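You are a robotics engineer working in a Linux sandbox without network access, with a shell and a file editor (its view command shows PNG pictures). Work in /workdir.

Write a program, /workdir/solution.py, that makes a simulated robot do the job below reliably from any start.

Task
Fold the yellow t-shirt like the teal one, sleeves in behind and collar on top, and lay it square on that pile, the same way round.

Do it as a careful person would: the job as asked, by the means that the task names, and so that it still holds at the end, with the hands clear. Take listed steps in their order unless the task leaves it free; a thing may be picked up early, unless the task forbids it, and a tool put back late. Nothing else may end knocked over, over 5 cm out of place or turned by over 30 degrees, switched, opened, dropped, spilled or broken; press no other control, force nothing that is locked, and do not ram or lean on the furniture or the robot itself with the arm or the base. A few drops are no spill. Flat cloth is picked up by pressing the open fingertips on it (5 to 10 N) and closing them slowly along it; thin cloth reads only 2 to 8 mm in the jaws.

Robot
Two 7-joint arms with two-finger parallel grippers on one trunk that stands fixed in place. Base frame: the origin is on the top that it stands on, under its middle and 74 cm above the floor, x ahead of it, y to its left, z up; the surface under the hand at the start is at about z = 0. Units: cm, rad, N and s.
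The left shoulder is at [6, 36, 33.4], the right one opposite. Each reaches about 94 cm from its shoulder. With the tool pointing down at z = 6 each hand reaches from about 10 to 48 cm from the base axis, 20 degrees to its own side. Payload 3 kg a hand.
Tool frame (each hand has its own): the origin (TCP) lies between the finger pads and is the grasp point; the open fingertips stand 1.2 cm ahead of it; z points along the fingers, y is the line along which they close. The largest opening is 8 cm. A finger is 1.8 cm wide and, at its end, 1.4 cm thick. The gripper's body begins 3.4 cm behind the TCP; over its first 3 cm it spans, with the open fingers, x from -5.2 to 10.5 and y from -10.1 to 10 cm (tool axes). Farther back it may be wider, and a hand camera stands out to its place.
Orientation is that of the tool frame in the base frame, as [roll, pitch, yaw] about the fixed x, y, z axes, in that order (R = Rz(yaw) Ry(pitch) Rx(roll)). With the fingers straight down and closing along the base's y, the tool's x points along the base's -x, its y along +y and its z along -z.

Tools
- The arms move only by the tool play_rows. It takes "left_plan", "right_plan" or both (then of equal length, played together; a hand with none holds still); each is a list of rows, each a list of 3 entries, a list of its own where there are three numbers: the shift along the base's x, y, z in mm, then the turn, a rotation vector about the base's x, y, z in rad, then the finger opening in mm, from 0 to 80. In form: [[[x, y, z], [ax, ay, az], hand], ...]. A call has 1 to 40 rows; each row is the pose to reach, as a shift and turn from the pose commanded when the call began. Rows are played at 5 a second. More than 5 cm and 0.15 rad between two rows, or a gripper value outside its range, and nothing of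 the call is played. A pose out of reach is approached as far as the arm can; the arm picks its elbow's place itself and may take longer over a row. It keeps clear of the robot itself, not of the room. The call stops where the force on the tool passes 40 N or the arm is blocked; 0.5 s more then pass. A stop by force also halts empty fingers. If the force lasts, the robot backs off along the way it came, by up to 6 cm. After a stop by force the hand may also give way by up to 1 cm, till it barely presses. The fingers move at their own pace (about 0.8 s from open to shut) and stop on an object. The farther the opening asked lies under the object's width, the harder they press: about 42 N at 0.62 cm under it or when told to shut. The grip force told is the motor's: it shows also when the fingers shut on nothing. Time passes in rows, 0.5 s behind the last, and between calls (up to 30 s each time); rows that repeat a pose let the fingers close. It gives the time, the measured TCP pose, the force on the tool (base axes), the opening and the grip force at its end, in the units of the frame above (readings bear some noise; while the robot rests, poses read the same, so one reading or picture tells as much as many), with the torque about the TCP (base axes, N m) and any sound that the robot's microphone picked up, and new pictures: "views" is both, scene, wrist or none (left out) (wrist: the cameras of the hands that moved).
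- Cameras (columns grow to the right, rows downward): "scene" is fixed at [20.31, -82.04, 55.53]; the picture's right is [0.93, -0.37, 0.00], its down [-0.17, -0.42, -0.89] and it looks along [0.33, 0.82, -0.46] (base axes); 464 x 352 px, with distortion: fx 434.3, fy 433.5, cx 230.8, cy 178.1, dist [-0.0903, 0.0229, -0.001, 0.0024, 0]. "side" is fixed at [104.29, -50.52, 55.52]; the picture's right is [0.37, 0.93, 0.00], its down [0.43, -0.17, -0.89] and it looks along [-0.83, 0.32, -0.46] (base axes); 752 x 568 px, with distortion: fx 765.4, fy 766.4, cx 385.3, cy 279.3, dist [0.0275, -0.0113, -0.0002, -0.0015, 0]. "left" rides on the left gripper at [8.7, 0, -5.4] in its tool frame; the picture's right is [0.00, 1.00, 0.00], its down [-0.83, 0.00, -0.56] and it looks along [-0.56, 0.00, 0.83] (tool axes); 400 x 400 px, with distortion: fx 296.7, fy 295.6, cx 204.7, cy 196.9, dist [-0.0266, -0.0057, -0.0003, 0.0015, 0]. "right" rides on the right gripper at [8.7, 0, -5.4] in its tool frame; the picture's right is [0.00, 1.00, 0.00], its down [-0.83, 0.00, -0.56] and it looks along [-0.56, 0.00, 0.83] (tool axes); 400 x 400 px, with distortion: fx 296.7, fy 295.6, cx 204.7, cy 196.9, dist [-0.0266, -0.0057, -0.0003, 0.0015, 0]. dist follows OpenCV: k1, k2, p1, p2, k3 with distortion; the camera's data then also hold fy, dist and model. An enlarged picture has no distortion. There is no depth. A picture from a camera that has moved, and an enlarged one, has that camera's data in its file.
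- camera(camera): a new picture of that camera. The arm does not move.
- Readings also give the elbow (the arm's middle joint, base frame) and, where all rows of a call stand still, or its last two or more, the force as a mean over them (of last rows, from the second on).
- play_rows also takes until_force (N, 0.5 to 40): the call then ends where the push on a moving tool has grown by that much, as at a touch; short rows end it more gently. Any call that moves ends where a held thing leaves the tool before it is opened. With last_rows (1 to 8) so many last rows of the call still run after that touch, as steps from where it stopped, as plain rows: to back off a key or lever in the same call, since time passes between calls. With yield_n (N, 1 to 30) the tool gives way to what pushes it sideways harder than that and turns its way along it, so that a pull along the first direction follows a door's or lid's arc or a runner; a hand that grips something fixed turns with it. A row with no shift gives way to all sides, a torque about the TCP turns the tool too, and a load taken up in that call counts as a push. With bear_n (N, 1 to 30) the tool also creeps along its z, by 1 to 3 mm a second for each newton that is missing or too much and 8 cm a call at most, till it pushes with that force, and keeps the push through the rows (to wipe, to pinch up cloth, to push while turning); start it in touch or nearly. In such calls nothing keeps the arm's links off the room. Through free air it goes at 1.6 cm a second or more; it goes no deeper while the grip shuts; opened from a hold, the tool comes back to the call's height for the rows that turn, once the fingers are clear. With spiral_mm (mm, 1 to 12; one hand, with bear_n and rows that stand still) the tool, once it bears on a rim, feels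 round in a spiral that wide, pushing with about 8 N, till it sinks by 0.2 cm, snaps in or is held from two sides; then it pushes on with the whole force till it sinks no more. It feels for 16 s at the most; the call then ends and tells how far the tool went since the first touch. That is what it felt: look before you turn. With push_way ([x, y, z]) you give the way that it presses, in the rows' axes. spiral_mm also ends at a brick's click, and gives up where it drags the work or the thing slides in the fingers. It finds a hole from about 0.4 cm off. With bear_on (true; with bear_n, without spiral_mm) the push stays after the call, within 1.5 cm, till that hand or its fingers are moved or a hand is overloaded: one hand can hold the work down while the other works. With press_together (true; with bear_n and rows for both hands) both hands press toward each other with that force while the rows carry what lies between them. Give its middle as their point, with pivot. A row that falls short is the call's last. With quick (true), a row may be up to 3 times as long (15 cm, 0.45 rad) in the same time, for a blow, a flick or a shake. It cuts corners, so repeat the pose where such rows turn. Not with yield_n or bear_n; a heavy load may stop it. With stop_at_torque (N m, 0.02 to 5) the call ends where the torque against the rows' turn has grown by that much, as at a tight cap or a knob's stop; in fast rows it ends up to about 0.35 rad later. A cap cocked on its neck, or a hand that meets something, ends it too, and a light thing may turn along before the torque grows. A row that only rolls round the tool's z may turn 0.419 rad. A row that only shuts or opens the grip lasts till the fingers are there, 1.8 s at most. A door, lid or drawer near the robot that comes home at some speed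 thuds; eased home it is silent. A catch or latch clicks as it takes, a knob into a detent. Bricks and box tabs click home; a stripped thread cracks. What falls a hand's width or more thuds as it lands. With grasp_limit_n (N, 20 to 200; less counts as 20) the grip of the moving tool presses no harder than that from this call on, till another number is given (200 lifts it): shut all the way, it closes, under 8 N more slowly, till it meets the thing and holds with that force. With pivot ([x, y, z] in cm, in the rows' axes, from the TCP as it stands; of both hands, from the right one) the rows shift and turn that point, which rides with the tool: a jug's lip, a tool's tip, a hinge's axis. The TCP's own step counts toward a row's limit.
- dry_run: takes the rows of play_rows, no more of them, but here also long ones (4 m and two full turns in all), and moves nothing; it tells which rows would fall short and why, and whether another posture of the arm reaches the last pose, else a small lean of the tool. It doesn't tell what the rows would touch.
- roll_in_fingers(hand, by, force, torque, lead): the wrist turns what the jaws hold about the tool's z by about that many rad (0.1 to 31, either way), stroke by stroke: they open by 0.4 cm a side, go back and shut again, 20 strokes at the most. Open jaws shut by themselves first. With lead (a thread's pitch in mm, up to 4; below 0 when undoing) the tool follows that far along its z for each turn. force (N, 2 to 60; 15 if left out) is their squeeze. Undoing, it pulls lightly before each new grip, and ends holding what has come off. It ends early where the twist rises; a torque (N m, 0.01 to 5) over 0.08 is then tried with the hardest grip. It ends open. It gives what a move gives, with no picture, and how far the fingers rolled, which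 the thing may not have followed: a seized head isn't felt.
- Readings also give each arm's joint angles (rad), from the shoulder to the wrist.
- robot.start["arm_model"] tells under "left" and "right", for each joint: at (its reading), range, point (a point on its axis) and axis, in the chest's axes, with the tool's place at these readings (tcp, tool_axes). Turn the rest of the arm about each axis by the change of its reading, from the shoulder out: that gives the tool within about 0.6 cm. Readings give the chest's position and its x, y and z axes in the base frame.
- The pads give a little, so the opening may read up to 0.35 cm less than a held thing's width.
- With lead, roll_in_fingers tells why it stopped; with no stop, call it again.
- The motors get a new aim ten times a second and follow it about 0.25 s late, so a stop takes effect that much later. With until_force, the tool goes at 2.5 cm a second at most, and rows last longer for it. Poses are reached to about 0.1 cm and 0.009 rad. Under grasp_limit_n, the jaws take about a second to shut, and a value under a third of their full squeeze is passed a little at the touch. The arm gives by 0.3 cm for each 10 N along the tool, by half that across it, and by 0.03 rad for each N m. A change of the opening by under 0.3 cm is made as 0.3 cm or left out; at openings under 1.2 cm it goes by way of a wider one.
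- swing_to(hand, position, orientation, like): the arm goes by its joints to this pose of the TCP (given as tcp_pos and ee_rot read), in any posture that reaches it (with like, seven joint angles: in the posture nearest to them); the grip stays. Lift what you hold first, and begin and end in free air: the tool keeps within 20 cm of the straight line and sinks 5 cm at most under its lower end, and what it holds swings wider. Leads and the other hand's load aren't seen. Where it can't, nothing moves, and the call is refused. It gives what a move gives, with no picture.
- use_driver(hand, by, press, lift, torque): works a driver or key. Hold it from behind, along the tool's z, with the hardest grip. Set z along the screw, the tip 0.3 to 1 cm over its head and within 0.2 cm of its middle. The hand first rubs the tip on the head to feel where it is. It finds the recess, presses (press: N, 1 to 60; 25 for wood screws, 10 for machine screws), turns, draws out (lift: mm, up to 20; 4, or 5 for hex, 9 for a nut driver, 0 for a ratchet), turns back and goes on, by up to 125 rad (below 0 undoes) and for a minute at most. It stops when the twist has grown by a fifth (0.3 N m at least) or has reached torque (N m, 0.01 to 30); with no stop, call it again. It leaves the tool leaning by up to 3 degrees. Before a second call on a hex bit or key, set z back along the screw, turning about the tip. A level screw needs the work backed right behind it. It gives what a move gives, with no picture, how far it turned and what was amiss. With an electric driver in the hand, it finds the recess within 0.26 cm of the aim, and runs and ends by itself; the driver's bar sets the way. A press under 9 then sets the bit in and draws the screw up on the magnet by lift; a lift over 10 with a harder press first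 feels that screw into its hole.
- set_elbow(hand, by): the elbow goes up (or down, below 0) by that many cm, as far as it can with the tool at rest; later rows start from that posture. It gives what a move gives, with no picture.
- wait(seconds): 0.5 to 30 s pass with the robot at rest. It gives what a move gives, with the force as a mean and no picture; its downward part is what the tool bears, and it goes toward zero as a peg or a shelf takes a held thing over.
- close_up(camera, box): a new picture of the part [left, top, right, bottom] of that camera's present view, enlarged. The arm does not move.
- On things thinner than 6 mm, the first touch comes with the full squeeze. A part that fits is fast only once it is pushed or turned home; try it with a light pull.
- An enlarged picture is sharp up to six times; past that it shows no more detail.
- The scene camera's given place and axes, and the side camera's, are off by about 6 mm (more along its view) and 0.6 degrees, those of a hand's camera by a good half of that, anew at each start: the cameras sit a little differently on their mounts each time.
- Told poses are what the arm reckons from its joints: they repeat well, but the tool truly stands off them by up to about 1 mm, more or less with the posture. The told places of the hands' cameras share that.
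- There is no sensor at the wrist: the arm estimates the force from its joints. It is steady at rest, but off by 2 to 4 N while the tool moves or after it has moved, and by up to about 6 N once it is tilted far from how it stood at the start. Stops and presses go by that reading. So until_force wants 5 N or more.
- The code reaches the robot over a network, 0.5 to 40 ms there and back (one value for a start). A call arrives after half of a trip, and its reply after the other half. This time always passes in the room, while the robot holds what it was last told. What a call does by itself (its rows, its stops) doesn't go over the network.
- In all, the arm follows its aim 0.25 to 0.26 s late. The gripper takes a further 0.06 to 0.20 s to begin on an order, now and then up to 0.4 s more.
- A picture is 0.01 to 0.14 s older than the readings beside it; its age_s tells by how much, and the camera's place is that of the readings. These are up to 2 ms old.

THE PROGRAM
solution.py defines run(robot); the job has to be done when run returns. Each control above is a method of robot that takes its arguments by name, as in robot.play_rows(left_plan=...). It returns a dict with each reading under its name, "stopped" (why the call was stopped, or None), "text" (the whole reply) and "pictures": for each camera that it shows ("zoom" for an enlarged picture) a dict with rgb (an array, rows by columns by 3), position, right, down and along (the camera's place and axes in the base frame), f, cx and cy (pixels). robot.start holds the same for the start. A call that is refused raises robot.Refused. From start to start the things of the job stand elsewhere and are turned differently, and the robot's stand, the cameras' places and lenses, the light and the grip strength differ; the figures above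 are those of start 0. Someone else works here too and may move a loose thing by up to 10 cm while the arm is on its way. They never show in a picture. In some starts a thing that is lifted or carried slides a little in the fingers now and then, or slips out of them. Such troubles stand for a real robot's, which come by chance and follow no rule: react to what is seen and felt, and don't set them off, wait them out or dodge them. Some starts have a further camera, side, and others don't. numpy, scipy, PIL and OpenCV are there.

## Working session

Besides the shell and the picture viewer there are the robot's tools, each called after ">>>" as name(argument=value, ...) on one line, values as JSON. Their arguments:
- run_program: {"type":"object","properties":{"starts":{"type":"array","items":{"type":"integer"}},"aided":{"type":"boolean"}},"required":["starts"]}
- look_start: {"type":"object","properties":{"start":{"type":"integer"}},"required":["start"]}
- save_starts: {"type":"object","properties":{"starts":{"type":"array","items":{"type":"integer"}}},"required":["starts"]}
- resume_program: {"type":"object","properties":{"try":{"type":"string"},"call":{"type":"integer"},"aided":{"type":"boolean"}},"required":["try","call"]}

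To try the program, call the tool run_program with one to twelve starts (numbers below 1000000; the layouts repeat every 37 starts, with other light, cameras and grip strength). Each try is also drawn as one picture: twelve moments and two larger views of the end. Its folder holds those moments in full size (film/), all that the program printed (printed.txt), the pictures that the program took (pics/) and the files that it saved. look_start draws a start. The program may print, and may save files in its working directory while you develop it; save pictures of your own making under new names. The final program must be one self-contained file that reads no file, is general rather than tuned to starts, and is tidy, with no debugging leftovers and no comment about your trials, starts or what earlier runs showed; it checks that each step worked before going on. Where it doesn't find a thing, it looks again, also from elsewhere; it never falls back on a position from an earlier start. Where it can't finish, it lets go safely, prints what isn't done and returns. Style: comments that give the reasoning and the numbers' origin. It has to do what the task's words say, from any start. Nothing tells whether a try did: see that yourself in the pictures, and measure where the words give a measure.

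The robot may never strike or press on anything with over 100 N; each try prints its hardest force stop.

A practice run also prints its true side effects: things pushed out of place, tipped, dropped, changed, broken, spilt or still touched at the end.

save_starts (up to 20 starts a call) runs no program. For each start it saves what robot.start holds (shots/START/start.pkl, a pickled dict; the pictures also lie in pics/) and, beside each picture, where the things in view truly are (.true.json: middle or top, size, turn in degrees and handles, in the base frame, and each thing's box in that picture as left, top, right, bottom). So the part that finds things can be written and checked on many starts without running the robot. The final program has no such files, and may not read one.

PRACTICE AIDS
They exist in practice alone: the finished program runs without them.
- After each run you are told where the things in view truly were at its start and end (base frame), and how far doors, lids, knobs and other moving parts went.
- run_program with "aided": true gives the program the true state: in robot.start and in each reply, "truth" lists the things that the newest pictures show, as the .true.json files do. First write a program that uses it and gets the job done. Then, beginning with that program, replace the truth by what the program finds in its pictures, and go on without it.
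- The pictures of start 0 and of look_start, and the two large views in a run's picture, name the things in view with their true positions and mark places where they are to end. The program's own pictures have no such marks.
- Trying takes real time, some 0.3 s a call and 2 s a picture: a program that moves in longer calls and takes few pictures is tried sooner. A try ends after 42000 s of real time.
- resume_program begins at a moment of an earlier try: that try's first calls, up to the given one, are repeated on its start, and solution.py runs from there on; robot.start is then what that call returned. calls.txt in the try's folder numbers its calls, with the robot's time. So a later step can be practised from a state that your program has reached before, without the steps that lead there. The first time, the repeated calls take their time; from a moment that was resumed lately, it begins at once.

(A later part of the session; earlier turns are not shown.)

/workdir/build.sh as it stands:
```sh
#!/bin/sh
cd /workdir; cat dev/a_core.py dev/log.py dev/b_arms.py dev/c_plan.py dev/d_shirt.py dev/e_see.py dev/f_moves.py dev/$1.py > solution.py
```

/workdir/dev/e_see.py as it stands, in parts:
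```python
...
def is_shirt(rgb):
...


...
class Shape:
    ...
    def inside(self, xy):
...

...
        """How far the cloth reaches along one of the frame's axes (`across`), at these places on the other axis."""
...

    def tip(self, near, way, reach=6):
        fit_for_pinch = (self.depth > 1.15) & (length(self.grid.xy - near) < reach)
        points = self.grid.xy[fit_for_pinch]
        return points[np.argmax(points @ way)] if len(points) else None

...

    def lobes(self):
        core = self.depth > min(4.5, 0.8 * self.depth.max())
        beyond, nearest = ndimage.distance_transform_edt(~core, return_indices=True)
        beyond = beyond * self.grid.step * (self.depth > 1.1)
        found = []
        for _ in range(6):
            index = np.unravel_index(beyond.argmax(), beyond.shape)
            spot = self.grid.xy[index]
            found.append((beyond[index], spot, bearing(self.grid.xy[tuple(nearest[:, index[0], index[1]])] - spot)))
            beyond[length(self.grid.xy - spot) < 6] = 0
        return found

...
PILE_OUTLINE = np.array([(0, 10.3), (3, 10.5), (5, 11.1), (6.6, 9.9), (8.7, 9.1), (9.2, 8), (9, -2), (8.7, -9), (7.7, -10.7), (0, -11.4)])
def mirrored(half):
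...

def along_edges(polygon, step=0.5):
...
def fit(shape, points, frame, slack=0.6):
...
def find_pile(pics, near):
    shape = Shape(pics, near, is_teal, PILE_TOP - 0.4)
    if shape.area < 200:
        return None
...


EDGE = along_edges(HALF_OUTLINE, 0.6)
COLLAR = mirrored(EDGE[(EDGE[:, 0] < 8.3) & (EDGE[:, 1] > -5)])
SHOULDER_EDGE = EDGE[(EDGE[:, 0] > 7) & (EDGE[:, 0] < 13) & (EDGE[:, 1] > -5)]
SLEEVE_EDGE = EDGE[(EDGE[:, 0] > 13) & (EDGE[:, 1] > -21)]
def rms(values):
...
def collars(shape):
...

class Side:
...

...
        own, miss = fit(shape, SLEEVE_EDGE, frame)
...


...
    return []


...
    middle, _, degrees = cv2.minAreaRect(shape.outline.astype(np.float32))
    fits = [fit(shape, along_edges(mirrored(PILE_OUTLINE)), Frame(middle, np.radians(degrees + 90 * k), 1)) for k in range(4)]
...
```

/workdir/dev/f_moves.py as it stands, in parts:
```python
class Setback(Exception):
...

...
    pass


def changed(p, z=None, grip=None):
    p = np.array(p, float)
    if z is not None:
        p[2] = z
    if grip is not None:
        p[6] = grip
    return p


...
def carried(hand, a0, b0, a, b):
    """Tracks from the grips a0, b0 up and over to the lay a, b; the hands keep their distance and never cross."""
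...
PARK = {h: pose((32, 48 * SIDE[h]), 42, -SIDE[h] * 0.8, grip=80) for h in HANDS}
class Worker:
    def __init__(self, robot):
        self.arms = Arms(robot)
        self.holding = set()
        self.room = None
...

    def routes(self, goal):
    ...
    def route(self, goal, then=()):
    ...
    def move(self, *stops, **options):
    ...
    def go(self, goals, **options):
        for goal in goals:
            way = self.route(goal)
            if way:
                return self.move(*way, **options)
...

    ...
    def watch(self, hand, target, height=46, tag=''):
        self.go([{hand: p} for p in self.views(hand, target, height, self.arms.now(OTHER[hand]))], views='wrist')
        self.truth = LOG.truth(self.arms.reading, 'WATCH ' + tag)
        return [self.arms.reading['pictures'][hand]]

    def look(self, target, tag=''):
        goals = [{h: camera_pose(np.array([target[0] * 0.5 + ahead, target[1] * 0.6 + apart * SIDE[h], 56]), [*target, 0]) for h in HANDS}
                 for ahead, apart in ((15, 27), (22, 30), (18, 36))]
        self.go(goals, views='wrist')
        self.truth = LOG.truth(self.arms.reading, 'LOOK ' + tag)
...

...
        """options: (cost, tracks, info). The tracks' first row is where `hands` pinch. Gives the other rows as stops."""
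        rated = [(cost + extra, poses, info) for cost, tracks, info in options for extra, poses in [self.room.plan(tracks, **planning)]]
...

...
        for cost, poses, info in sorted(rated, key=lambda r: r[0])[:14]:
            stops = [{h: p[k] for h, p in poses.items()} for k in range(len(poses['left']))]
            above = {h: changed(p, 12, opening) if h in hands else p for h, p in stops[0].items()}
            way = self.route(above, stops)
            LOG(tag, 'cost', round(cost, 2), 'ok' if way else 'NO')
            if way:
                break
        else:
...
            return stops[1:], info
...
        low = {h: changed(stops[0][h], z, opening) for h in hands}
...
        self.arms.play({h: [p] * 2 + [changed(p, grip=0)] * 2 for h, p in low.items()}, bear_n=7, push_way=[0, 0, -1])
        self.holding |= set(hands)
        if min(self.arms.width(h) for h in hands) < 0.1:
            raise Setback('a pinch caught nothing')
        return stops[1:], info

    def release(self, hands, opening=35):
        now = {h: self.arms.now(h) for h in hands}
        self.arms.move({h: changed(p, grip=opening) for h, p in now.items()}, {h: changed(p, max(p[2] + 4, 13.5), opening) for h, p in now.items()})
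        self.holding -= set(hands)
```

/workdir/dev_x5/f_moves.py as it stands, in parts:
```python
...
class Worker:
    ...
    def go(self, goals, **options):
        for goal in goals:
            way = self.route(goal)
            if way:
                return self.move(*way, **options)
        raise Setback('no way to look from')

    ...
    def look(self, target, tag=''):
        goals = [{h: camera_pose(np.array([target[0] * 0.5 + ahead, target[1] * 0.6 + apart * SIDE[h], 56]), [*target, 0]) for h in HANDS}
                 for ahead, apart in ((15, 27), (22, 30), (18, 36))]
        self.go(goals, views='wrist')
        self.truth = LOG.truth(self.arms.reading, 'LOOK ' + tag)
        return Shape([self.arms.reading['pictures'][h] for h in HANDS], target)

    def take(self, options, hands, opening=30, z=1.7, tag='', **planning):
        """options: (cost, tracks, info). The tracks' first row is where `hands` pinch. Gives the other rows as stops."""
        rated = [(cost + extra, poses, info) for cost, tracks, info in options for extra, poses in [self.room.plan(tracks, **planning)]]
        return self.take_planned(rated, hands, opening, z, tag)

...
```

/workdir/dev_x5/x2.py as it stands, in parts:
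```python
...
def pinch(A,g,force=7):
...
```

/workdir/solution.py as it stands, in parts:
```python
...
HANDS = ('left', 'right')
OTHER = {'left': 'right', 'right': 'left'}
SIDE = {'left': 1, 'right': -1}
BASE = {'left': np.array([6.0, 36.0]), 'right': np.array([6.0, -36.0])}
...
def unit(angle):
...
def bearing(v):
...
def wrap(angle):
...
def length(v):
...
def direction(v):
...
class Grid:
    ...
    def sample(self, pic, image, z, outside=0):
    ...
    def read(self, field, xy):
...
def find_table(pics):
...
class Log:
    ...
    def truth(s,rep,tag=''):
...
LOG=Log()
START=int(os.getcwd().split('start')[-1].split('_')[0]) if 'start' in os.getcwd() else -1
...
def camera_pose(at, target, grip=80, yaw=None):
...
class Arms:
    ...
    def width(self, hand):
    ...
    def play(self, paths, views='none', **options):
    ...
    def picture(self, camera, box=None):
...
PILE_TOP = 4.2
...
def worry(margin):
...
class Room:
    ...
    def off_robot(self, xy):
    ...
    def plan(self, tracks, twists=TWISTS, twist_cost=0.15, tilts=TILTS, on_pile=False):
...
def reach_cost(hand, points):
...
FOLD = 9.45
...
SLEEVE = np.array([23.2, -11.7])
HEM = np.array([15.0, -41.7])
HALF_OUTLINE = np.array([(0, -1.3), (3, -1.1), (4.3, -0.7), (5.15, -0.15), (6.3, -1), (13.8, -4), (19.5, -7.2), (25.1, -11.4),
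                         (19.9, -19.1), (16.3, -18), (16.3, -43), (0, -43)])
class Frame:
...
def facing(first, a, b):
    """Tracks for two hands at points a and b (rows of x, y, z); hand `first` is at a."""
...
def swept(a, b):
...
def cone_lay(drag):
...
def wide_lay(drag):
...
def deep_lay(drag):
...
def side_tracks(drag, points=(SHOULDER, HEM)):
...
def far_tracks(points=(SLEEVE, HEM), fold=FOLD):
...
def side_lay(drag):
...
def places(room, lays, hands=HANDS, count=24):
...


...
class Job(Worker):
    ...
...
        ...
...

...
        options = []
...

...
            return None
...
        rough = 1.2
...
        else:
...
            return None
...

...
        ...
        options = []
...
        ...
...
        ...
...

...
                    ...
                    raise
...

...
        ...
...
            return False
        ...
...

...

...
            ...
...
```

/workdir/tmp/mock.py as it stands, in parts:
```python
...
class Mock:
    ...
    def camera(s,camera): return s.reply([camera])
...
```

View /workdir/tmp/a.png

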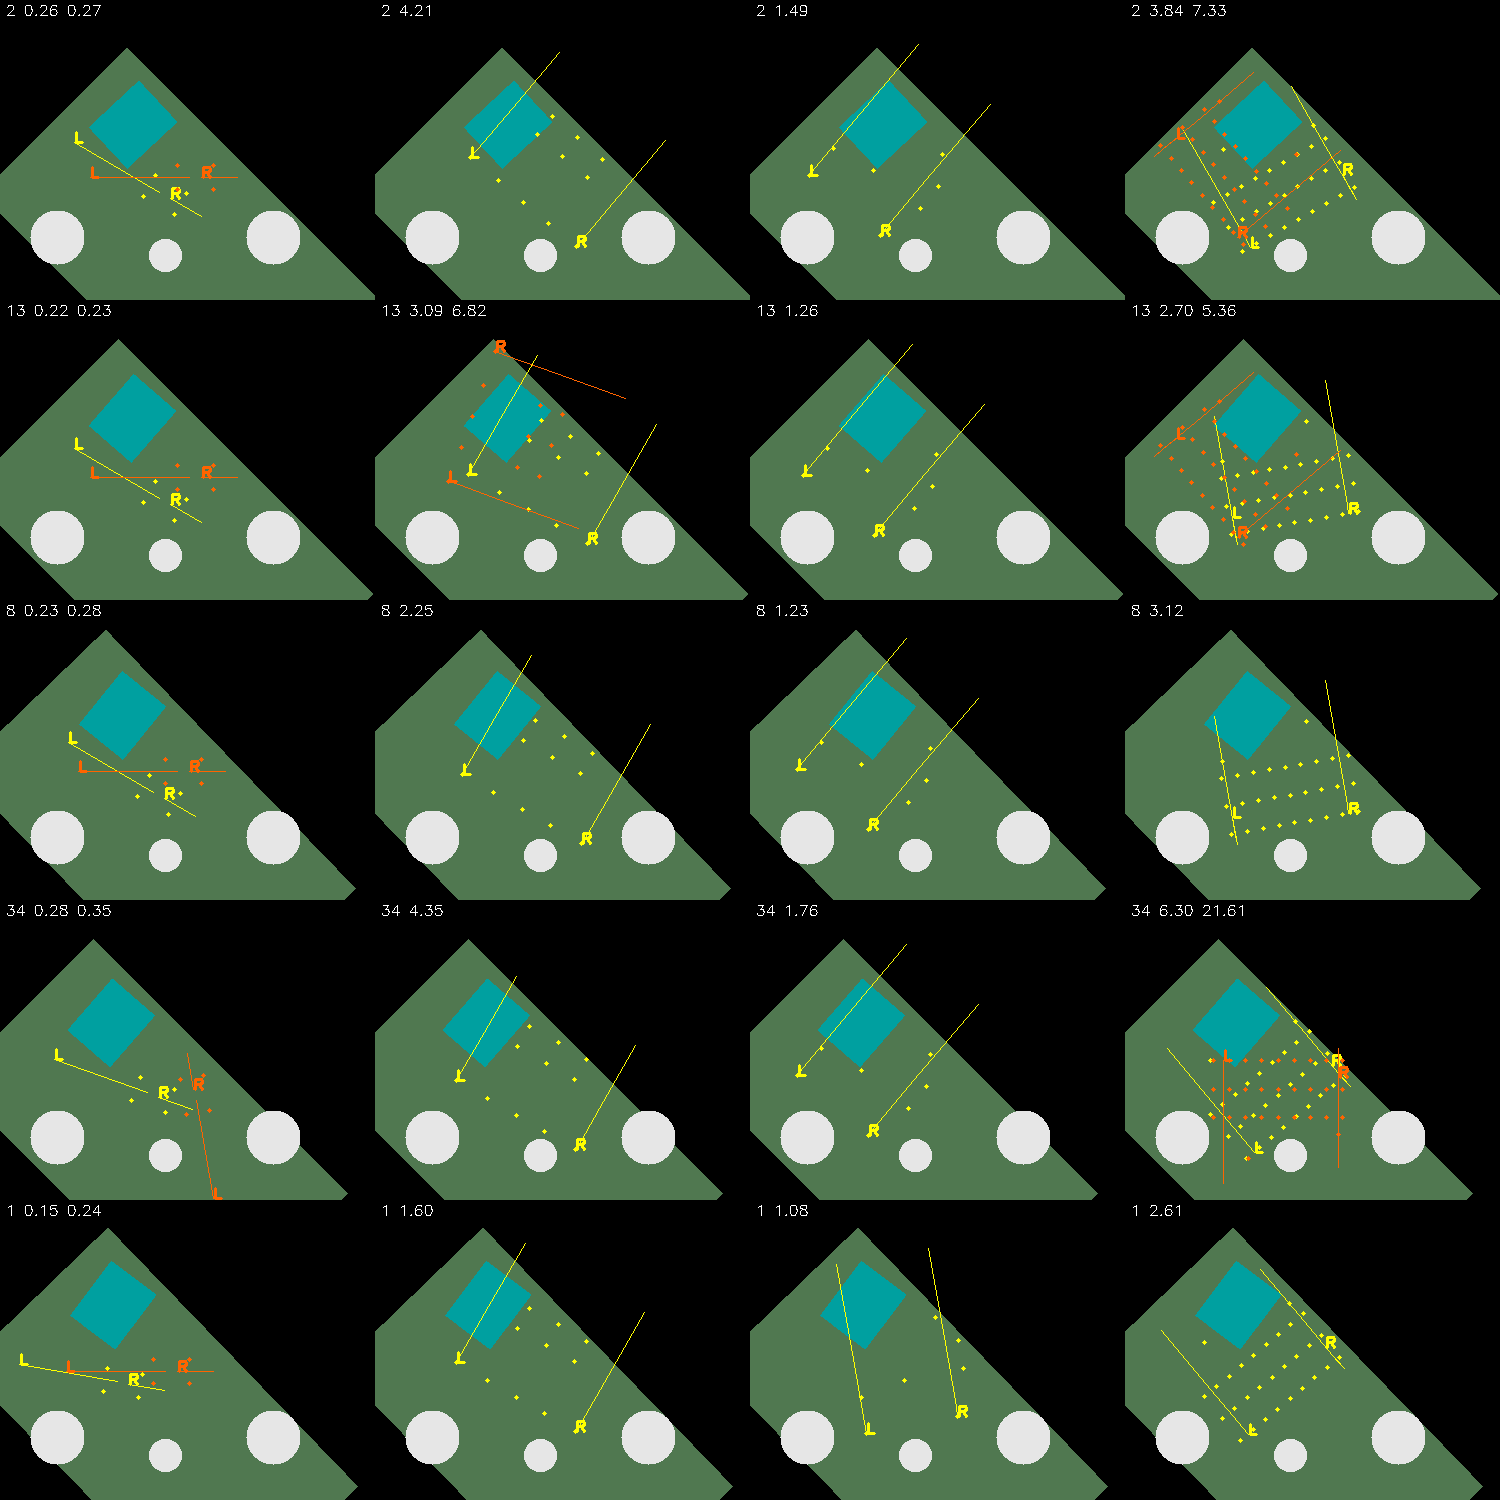

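```bash
cd /workdir && python3 - <<'EOF'
s=open('dev/e_see.py').read()
a=s.index("def sides(shape, collar):")
s=s[:a]+'''class Side:
    """One side of the shirt's top; its frame's x points to that side."""

    def __init__(self, shape, collar, sign):
        self.frame = frame = Frame(collar.origin, collar.angle, sign)
        self.shoulder = rms(shape.inside(frame(SHOULDER_EDGE)) - np.median(shape.inside(frame(COLLAR)))) < 0.45
        own, miss = fit(shape, SLEEVE_EDGE, frame)
        self.sleeve = rms(miss) < 0.35 and length(own([16, -11]) - frame([16, -11])) < 3.5 and abs(own.angle - frame.angle) < 0.3
        self.cuff = own(SLEEVE)


def find_top(shape):
    for misfit, collar in collars(shape):
        sides = [Side(shape, collar, sign) for sign in (1, -1)]
        if misfit < 0.27 and any(s.sleeve for s in sides) or misfit < 0.18 and all(s.shoulder for s in sides):
            LOG('top', round(misfit, 2), collar.origin.round(1), round(np.degrees(collar.angle)), [(s.shoulder, s.sleeve) for s in sides])
            return sides
    return []


def find_folded(shape):
    middle, _, degrees = cv2.minAreaRect(shape.outline.astype(np.float32))
    fits = [fit(shape, along_edges(mirrored(PILE_OUTLINE)), Frame(middle, np.radians(degrees + 90 * k), 1)) for k in range(4)]
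    return sorted(((np.minimum(miss ** 2, 2).mean(), frame) for frame, miss in fits), key=lambda f: f[0])
'''
a=s.index("    middle, _, degrees = cv2.minAreaRect"); b=s.index("EDGE = along_edges(HALF_OUTLINE")
s=s[:a]+'''    return find_folded(shape)[0]


'''+s[b:]
s=s.replace("""    def tip(self, near""","""    def extent(self, frame, across, ats, way):
        \"\"\"How far the cloth reaches along one of the frame's axes (`across`), at these places on the other axis.\"\"\"
        local = frame.local(self.points)
        return np.array([way * (way * local[abs(local[:, 1 - across] - at) < 0.4, across]).max(initial=-99) for at in ats])

    def tip(self, near""")
open('dev/e_see.py','w').write(s)

s=open('dev/f_moves.py').read()
a=s.index("    def take(self, options")
s=s[:a]+'''    def take(self, shape, options, hands, opening=30, z=1.7, tag='', **planning):
        """options: (cost, tracks, info). The tracks' first row is where `hands` pinch. Gives the other rows as stops."""
        rated = [(cost + extra, poses, info) for cost, tracks, info in options for extra, poses in [self.room.plan(tracks, **planning)]]
        return self.take_planned(shape, rated, hands, opening, z, tag)

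    def take_planned(self, shape, rated, hands, opening, z, tag=''):
        for cost, poses, info in sorted(rated, key=lambda r: r[0])[:14]:
            stops = [{h: p[k] for h, p in poses.items()} for k in range(len(poses['left']))]
            above = {h: changed(p, 12, opening) if h in hands else p for h, p in stops[0].items()}
            way = self.route(above, stops)
            LOG(tag, 'cost', round(cost, 2), 'ok' if way else 'NO')
            if way:
                break
        else:
            raise NoWay('no arm path for the next step')
        if not hands:
            self.move(*way)
            return stops[1:], info
        self.move(*way, views='wrist')
        for h in hands:
            if not shape.still_at(self.arms.reading['pictures'][h], stops[0][h][:2]):
                raise Setback('the shirt was moved')
        z += PINCH_DZ
        low = {h: changed(stops[0][h], z, opening) for h in hands}
        self.touched = True
        self.move({h: changed(p, z + 3) for h, p in low.items()}, dict(low, speed=6))
        self.arms.play({h: [p] * 2 + [changed(p, grip=0)] * 2 for h, p in low.items()}, bear_n=7, push_way=[0, 0, -1])
        self.holding |= set(hands)
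        if min(self.arms.width(h) for h in hands) < 0.1:
            raise Setback('a pinch caught nothing')
        return stops[1:], info

    def release(self, hands, opening=35):
        now = {h: self.arms.now(h) for h in hands}
        self.arms.move({h: changed(p, grip=opening) for h, p in now.items()}, {h: changed(p, max(p[2] + 4, 13.5), opening) for h, p in now.items()})
        self.holding -= set(hands)
'''
s=s.replace("""def changed(p,""","""class NoWay(Setback):
    pass


def changed(p,""",1)
s=s.replace("raise Setback('no way to look from')","raise NoWay('no way to look from')")
s=s.replace("""        return Shape([self.arms.reading['pictures'][h] for h in HANDS], target)""","""        return [self.arms.reading['pictures'][h] for h in HANDS]""")
s=s.replace("        self.room = None\n","        self.room = None\n        self.touched = False\n")
open('dev/f_moves.py','w').write(s)

s=open('dev/e_see.py').read()
s=s.replace("""    def lobes(self):""","""    def still_at(self, pic, spot):
        near = Grid(spot, 7, 0.5)
        rows = np.indices(pic['rgb'].shape[:2])[0]
        vote = near.sample(pic, np.where(is_shirt(pic['rgb']), 1, -1) * ((rows - pic['cy']) / pic['f'] < 0.22), 0.5)
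        depth = self.inside(near.xy)
        wrong = [((sign * depth > 1.5) & (sign * vote < -0.5)).mean() for sign in (1, -1)]
        LOG('   still', np.round(wrong, 2))
        return wrong[0] < 0.1 and wrong[1] < 0.25

    def lobes(self):""")
open('dev/e_see.py','w').write(s)
EOF
cat > dev/x6.py <<'EOF'


def at_speed(stops, speed):
    return [dict(stop, speed=speed) for stop in stops]


def widened(track, span):
    """A drag lay's track with the hands this far apart."""
    return np.c_[np.full(len(track), np.sign(track[0, 0]) * span / 2), track[:, 1:]]


SITES = dict(cone=lambda: [cone_lay(0)], wide=lambda: [wide_lay(d) for d in (3, 9, 15)],
             deep=lambda: [deep_lay(d) for d in (3, 9, 15)], side=lambda: [side_lay(d) for d in (3, 8, 12)])


class Job(Worker):
    def __init__(self, robot):
        super().__init__(robot)
        self.found = {}
        self.centre = None
        self.forget()
        self.cones = self.side_lays = 0

    def forget(self):
        self.stage, self.tips, self.face_up, self.berth, self.flap_on_top = 'open', [], False, None, False

    def sites(self, kind, hands=HANDS):
        if (kind, hands) not in self.found:
            self.found[kind, hands] = places(self.room, SITES[kind](), hands, 60 if kind == 'side' else 20)
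        return self.found[kind, hands]

    def survey(self):
        self.move({h: camera_pose(np.array([33, 24 * SIDE[h], 72]), [40, 24 * SIDE[h], 0]) for h in HANDS}, views='wrist')
        pics = [self.arms.reading['pictures'][h] for h in HANDS]
        LOG.truth(self.arms.reading, 'SURVEY')
        ways, edges = find_table(pics)
        pile = min((r for h, p in zip(HANDS, pics) for r in [find_pile([p], (35, 28 * SIDE[h]))] if r), key=lambda r: r[0])[1]
        self.room = Room(ways, edges, pile.origin, pile.angle)
        LOG('room', edges, pile.origin.round(1), round(np.degrees(pile.angle)))
        self.sites('wide')
        return max((Shape(pics, (35, y)) for y in (-20, 25)), key=lambda shape: shape.area)

    def see_shirt(self):
        for _ in range(2):
            shape = Shape(self.look(self.centre, self.stage), self.centre)
            if shape.area < 100:
                return self.survey()
            before, self.centre = self.centre, shape.points.mean(0)
            if length(self.centre - before) < 15:
                break
        LOG('area', round(shape.area), 'red', len(shape.red))
        return shape

    def carry_cost(self, a, b):
        return 0.3 * worry(self.room.off_robot(swept(a[1:5], b[1:5])).min()) + 0.003 * length(a[4] - a[1])

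    def hang_out(self, shape=None, spot=None, heading=None):
        if shape:
            holder = min(HANDS, key=lambda h: self.room.plan({h: [(*spot, 1.5, heading)], OTHER[h]: [PARK[OTHER[h]]]})[0]
                         + reach_cost(h, np.array([*spot, 30])))
            start = np.append(spot, 1.5)
        else:
            holder, = self.holding
            start, heading = self.arms.now(holder)[:3], self.arms.now(holder)[3]
        options = []
        for _, cost, frame, _, lay, _ in self.sites('cone', (holder,)):
            a = frame(lay.a)
            middle = [bearing(xy[:2] - BASE[holder]) - SIDE[holder] * 0.785 for xy in (start, a[0])]
            h0, h1 = middle + wrap(np.array([heading, frame.angle + np.pi]) - middle)
            track = [(*start, h0), (*(start[:2] + 4 * unit(heading)), max(24, start[2]), h0), (*(a[0, :2] + start[:2]) / 2, 50, (h0 + h1) / 2),
                     (*a[0, :2], 54, h1), (*a[0], h1), (*a[1], h1)]
            options.append((cost, {holder: track, OTHER[holder]: [PARK[OTHER[holder]]]}, frame))
        twists = (0, -0.5, 0.5, -1, 1, np.pi) if shape else (0,)
        stops, frame = self.take(shape, options, [holder] if shape else [], 28, 1.8, 'CONE', twists=twists)
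        self.forget()
        self.cones += 1
        self.centre = frame([0, 15])
        self.move(*stops)
        free, held = OTHER[holder], self.arms.now(holder)[:3]
        shape = Shape(self.watch(free, frame([0, 6]), 40, 'cone'), frame([0, 6]))
        points = shape.grid.xy[shape.depth > 1.0]
        points = points[(length(points - frame([0, 4])) < 20) & (self.room.free(points) > 1)]
        if not len(points):
            raise Setback('the trailing tip is not on the bare table')
        tip = np.append(points[length(points - held[:2]).argmax()], 1.5)
        self.spread(shape, 'wide', {free: [(tip, held), (held, tip)], holder: [(held, tip), (tip, held)]}, free)

    def spread(self, shape, kind, grips, free=None):
        options = []
        for _, cost, frame, hand, lay, _ in self.sites(kind):
            p, q = grips[hand][0]
            chord = length(p - q)
            span = max(chord, 46) if free and STRETCH else chord
            a, b = (frame(np.vstack([widened(t[:1], chord), widened(t, span)])) for t in (lay.a, lay.b))
            a, b = carried(hand, p, q, a, b)
            options.append((cost + self.carry_cost(a, b), facing(hand, a, b), (frame, span, chord)))
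        stops, (frame, span, chord) = self.take(shape, options, [free] if free else HANDS, tag=kind.upper())
        self.forget()
        self.centre = frame([0, -16])
        LOG('lay', kind, 'chord', round(chord, 1), frame.origin.round(), round(np.degrees(frame.angle)), frame.sign)
        self.move(*stops[:4])
        out = {h: np.append(direction(stops[3][h][:2] - stops[3][OTHER[h]][:2]), np.zeros(5)) for h in HANDS}
        if span > chord:
            self.arms.move(dict({h: stops[3][h] + out[h] * (49 - chord) / 2 for h in HANDS}, speed=2), until_force=6)
            slack = span - (length(self.arms.now('left')[:3] - self.arms.now('right')[:3]) - 1.5)
            LOG('stretched to', round(span - slack + 1.5, 1))
            stops = [{h: stop[h] - out[h] * slack / 2 for h in HANDS} for stop in stops]
        LOG.truth(self.arms.picture_reply('left'), 'HANG')
        self.move(*at_speed(stops[4:7], LAY_SPEED), *at_speed(stops[7:], 12))
        self.tips = [self.arms.now(h)[:2] for h in HANDS]
        self.release(HANDS)

    def side_grips(self, shape, side, corners):
        """How rough the hold is, where the shoulder and the hem are to be pinched, and whether that side lies folded over."""
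        frame = side.frame
        folded = self.flap_on_top and frame.sign == self.berth.sign
        if not (side.shoulder or folded):
            return None
        x = FOLD - 1.2 * folded
        top = frame([x, shape.extent(frame, 1, [x], 1)[0] - 1.4])
        near = frame(HEM - [6.5 * folded, 0])
        rough = 1.2
        clean = [apex + 1.8 * inward for flaw, apex, inward in corners if flaw < 0.8 and length(apex - near) < 6]
        let_go = [tip for tip in self.tips if length(tip - near) < 10]
        if clean and not folded:
            hem, rough = clean[0], 0
        else:
            hem = shape.tip((let_go or [near])[0], frame.axes[0] - frame.axes[1], 7)
            rough = 0.9 if folded else 1.2 if let_go else 1.5
        if hem is None or min(self.room.free(top), self.room.free(hem)) < 0.5:
            return None
        local = np.array([frame.local(top), frame.local(hem)])
        local[1, 0] = HEM[0] if not rough else x if folded else np.clip(local[1, 0], FOLD, HEM[0])
        local[1, 1] = local[0, 1] - np.sqrt(length(top - hem) ** 2 - (local[1, 0] - x) ** 2)
        LOG('  side', frame.sign, 'rough', rough, 'folded', folded, local.round(1).tolist(), 'seen', frame.local(hem).round(1))
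        return rough, np.append(top, 1.5), np.append(hem, 1.5), local, folded

    def lay_on_side(self, shape, sides, corners):
        face_up = self.face_up or len(shape.red) > 25
        options = []
        for side in sides:
            grips = self.side_grips(shape, side, corners)
            if not grips:
                continue
            rough, top, hem, local, folded = grips
            for _, cost, berth, hand, lay, _ in self.sites('side'):
                flips = berth.sign != side.frame.sign
                ends_up, flap_on_top = face_up != flips, flips != folded
                more = 1 if ends_up else 0 if flap_on_top else 2
                a, b = carried(hand, top, hem, *map(berth, side_tracks(12 - lay.cost / 0.06, local)))
                options.append((cost + 0.8 * more + 1.5 * rough + self.carry_cost(a, b), facing(hand, a, b), (berth, ends_up, flap_on_top)))
        if not options:
            raise NoWay('no shoulder and hem corner to take')
        stops, result = self.take(shape, sorted(options, key=lambda o: o[0])[:36], HANDS, tag='SIDE', twist_cost=0.4)
        berth = result[0]
        self.forget()
        self.side_lays += 1
        self.centre = berth([-3, -20])
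        LOG('berth', berth([0, -21.5]).round(), round(np.degrees(berth.angle)), berth.sign, 'was up', face_up, 'ends up, flap on top', result[1:])
        self.move(*stops[:4])
        LOG.truth(self.arms.picture_reply('left', 'right'), 'HANG')
        self.move(*at_speed(stops[4:6], LAY_SPEED), *at_speed(stops[6:], 10))
        self.release(HANDS)
        self.berth, self.face_up, self.flap_on_top = result
        self.stage = 'side' if self.flap_on_top and not self.face_up else 'open'

    def open_out(self, shape):
        sides, corners = find_top(shape), shape.corners()
        LOG('corners', [(round(f, 2), p.round(1).tolist()) for f, p, u in corners[:4]])
        corners = [c for c in corners if all(length(c[1] - s.cuff) > 11 for s in sides if s.sleeve)]
        try:
            if sides and self.side_lays < 4 * self.cones:
                return self.lay_on_side(shape, sides, corners)
        except NoWay as why:
            LOG(why)
        for flaw, apex, inward in corners:
            hem = apex + 1.8 * inward
            for tip in self.tips:
                cuff = shape.tip(tip, direction(tip - shape.points.mean(0)))
                if flaw < 0.8 and cuff is not None and 24 < length(cuff - hem) < 37 and min(self.room.free(cuff), self.room.free(hem)) > 1:
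                    try:
                        return self.spread(shape, 'deep', {h: [(np.append(cuff, 1.5), np.append(hem, 1.5))] for h in HANDS})
                    except NoWay as why:
                        LOG(why)
        lobes = [lobe for lobe in shape.lobes() if self.room.free(lobe[1]) > 1.5]
        if shape.area < 600 and not self.cones:
            lobes = sorted((l for l in lobes[1:] if l[0] > 0.8 * lobes[1][0]), key=lambda l: length(l[1] - lobes[0][1])) + lobes
        tips = [(s.cuff, bearing(s.frame([0, -25]) - s.cuff)) for s in sides if s.sleeve and self.room.free(s.cuff) > 1.5]
        for spot, heading in tips + [lobe[1:] for lobe in lobes]:
            try:
                return self.hang_out(shape, spot, heading)
            except NoWay as why:
                if self.holding:
                    raise
        raise Setback('nothing to take hold of')

    def fold_far_side(self, shape):
        far = [s for s in find_top(shape) if s.frame.sign != self.berth.sign and s.sleeve]
        if not far or len(shape.red) > 25:
            LOG('far sleeve not flat or face up')
            return False
        frame = far[0].frame
        ys = np.arange(-36, -5, 2.0)
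        slope, _ = np.polyfit(ys, shape.extent(frame, 0, ys, -1), 1)
        frame = Frame(frame.origin, frame.angle - frame.sign * np.arctan(slope), frame.sign)
        near = -shape.extent(frame, 0, ys, -1)
        cuff = shape.tip(far[0].cuff, frame.axes[0] + 0.15 * frame.axes[1], 3)
        hem = shape.tip(frame(HEM), frame.axes[0] - frame.axes[1], 9)
        LOG('near edge', near.round(1).tolist(), 'slope', round(slope, 3), 'hem', None if hem is None else frame.local(hem).round(1), 'cuff', frame.local(cuff).round(1),
            'bottom', shape.extent(frame, 1, np.arange(-8, 15, 3), -1).round(1).tolist())
        if hem is None or np.ptp(near) > 2 or abs(near.mean() - FOLD) > 1.6 or length(frame.local(hem) - HEM) > (3 if self.side_lays < 3 else 7):
            return False
        fold = FOLD - 0.3 - 0.5 * (near.mean() - FOLD)
        a, b = (frame(t * [-1, 1, 1]) for t in far_tracks([frame.local(cuff), frame.local(hem)], fold))
        stops, _ = self.take(shape, [(0, facing(h, a, b), h) for h in HANDS], HANDS, 28, tag='FAR')
        self.stage, self.centre = 'strip', frame([0, -21])
        self.move(*at_speed(stops, 13))
        self.release(HANDS)
        return True

    def fold_in_half(self, shape):
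        misfit, frame = min(collars(shape), key=lambda c: c[0] + abs(wrap(c[1].angle - self.berth.angle)) / 2)
        ys = np.arange(-36, -5, 2.0)
        slope, _ = np.polyfit(ys, shape.extent(frame, 0, ys, 1) + shape.extent(frame, 0, ys, -1), 1)
        frame = Frame(frame.origin, frame.angle - np.arctan(slope / 2))
        right, left = shape.extent(frame, 0, ys, 1), shape.extent(frame, 0, ys, -1)
        middle = (right + left).mean() / 2
        bottom = shape.extent(frame, 1, middle + np.arange(-8, 9, 2), -1)
        LOG('strip', round(misfit, 2), 'widths', (right - left).round(1).tolist(), 'middle', round(middle, 1), 'bottom', bottom.round(1).tolist())
        if misfit > 0.3 or abs(right - left - 2 * FOLD).max() > 3.5:
            return False
        ends = []
        for x in middle + np.array([7.5, -7.5]):
            start = shape.extent(frame, 1, [x], 1)[0] - 1.5
            r = start + 22
            ends.append(frame([(x, start - 2 * r * t, z) for t, z in ((0, 1.5), (0.2, 0.6 * r), (0.5, 0.88 * r), (0.8, 0.6 * r), (1, 3.6))]))
        stops, _ = self.take(shape, [(0, facing(h, *ends), h) for h in HANDS], HANDS, 36, 2.1, 'HALF')
        self.stage, self.centre = 'packet', frame([0, -33])
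        self.move(*at_speed(stops, 16))
        self.release(HANDS, 36)
        return True

    def transfer(self, shape):
        fits = find_folded(shape)
        frame = min(fits, key=lambda f: abs(wrap(f[1].angle - self.berth.angle - np.pi)))[1]
        local = frame.local(shape.points)
        LOG('packet', [round(f[0], 2) for f in fits], np.ptp(local, axis=0).round(1), 'widths',
            (shape.extent(frame, 0, range(-9, 9, 3), 1) - shape.extent(frame, 0, range(-9, 9, 3), -1)).round(1).tolist())
        opening, inset, drag = TRANSFER
        grip = shape.extent(frame, 1, [0], -1)[0] + inset
        pile, reach, head = Frame(self.room.pile, self.room.collar), 11.3 - grip, frame.angle
        lift = frame([(0, grip, 2), (0, grip + 3, 13), (0, grip + 10, 29)])
        lay = pile([(0, 11.3 - t, PILE_TOP + z) for t, z in ((-drag, reach + 1), (4 - drag / 2, reach - 6), (reach - 7, 8), (reach, 2.8))])
        rated = []
        for turn in wrap(pile.angle - head) + np.array([0, 2 * np.pi, -2 * np.pi]):
            if abs(turn) > 5.5:
                continue
            way = [np.append(lift[-1] + t * (lay[0] + [0, 0, 3] - lift[-1]), head + t * turn) for t in (0.33, 0.67, 1)]
            track = np.vstack([np.c_[lift, [head] * 3], way, np.c_[lay, [head + turn] * 4]])
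            for h in HANDS:
                for tilt in (0, 0.3, -0.3, 0.55, -0.55):
                    for twist in (np.pi / 2, -np.pi / 2):
                        cost, poses = self.room.plan({h: track, OTHER[h]: [PARK[OTHER[h]]]}, [twist], 0, [tilt], True)
                        rated.append((cost + abs(tilt) + 0.05 * abs(turn), poses, (h, round(turn, 1), tilt, round(twist, 1))))
        hand = min(rated, key=lambda r: r[0])[2][0]
        stops, info = self.take_planned(shape, [r for r in rated if r[2][0] == hand], [hand], opening, 2.6, 'TRANSFER')
        LOG('transfer', info, 'variant', TRANSFER)
        self.stage, self.centre = 'placed', pile.origin
        self.move(*at_speed(stops[:2], 15), views='both')
        self.move(*at_speed(stops[2:5], 18), views='both')
        self.move(*at_speed(stops[5:], 12), views='both')
        self.release([hand], opening)
        self.watch(hand, pile.origin, 42, 'END')
        self.arms.picture('scene')
        return True

    def recover(self):
        self.holding = {h for h in self.holding if self.arms.width(h) > 0.1}
        empty = [h for h in HANDS if h not in self.holding and self.arms.now(h)[2] < 13]
        if self.holding and max(self.arms.now(h)[2] for h in self.holding) < 12:
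            self.release(HANDS)
        elif len(self.holding) == 2:
            self.release([min(HANDS, key=lambda h: self.room.free(self.arms.now(h)[:2]))])
        elif empty:
            self.release(empty)
        if self.holding:
            self.hang_out()

    def run(self):
        shape = self.survey()
        self.centre = shape.points.mean(0)
        steps = dict(side=self.fold_far_side, strip=self.fold_in_half, packet=self.transfer)
        while self.arms.reading['time_s'] < (230 if self.stage == 'open' else 300):
            try:
                if self.holding:
                    self.recover()
                elif self.stage == 'open' or not steps[self.stage](shape):
                    if self.stage not in ('open', 'side'):
                        return
                    self.open_out(shape)
            except Setback as why:
                LOG('SETBACK', why)
                if self.holding:
                    continue
            if self.stage == 'placed':
                return
            shape = self.see_shirt()


def picture_reply(self, *cameras):
    return [self.robot.camera(camera=c) for c in cameras][-1]


Arms.picture_reply = picture_reply


def run(robot):
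    global STRETCH, PINCH_DZ, LAY_SPEED, TRANSFER
    k = STARTS.index(START)
    STRETCH, PINCH_DZ, LAY_SPEED = k % 4 < 3, (0, -0.35)[k % 2], (18, 24)[k // 2 % 2]
    TRANSFER = ((40, 1.3, 6), (60, 2.2, 6), (50, 1.5, 12))[k % 3]
    LOG('variant', STRETCH, PINCH_DZ, LAY_SPEED, TRANSFER)
    try:
        Job(robot).run()
    except Exception:
        import traceback
        LOG('FAILED', traceback.format_exc()[-900:])


STARTS = [0, 31, 4, 7, 9, 11, 12, 14, 2, 21, 5, 13]
EOF
./build.sh x6; python3 -c "import ast;ast.parse(open('solution.py').read())"; sed -n '/def find_pile/,/^EDGE/p' dev/e_see.py
```

```text
def find_pile(pics, near):
    shape = Shape(pics, near, is_teal, PILE_TOP - 0.4)
    if shape.area < 200:
        return None
    return find_folded(shape)[0]


EDGE = along_edges(HALF_OUTLINE, 0.6)
```

```bash
cd /workdir && ls && wc -l dev/*
```

```text
build.sh
dev
dev_x5
pics
runs
shots
solution.py
start0
tmp
  116 dev/a_core.py
  101 dev/b_arms.py
   46 dev/base0.py
  101 dev/c_plan.py
  128 dev/d_shirt.py
  178 dev/e_see.py
  160 dev/f_moves.py
   21 dev/log.py
   62 dev/x2.py
   27 dev/x3.py
  209 dev/x4.py
  189 dev/x5.py
  330 dev/x6.py
 1668 total
```

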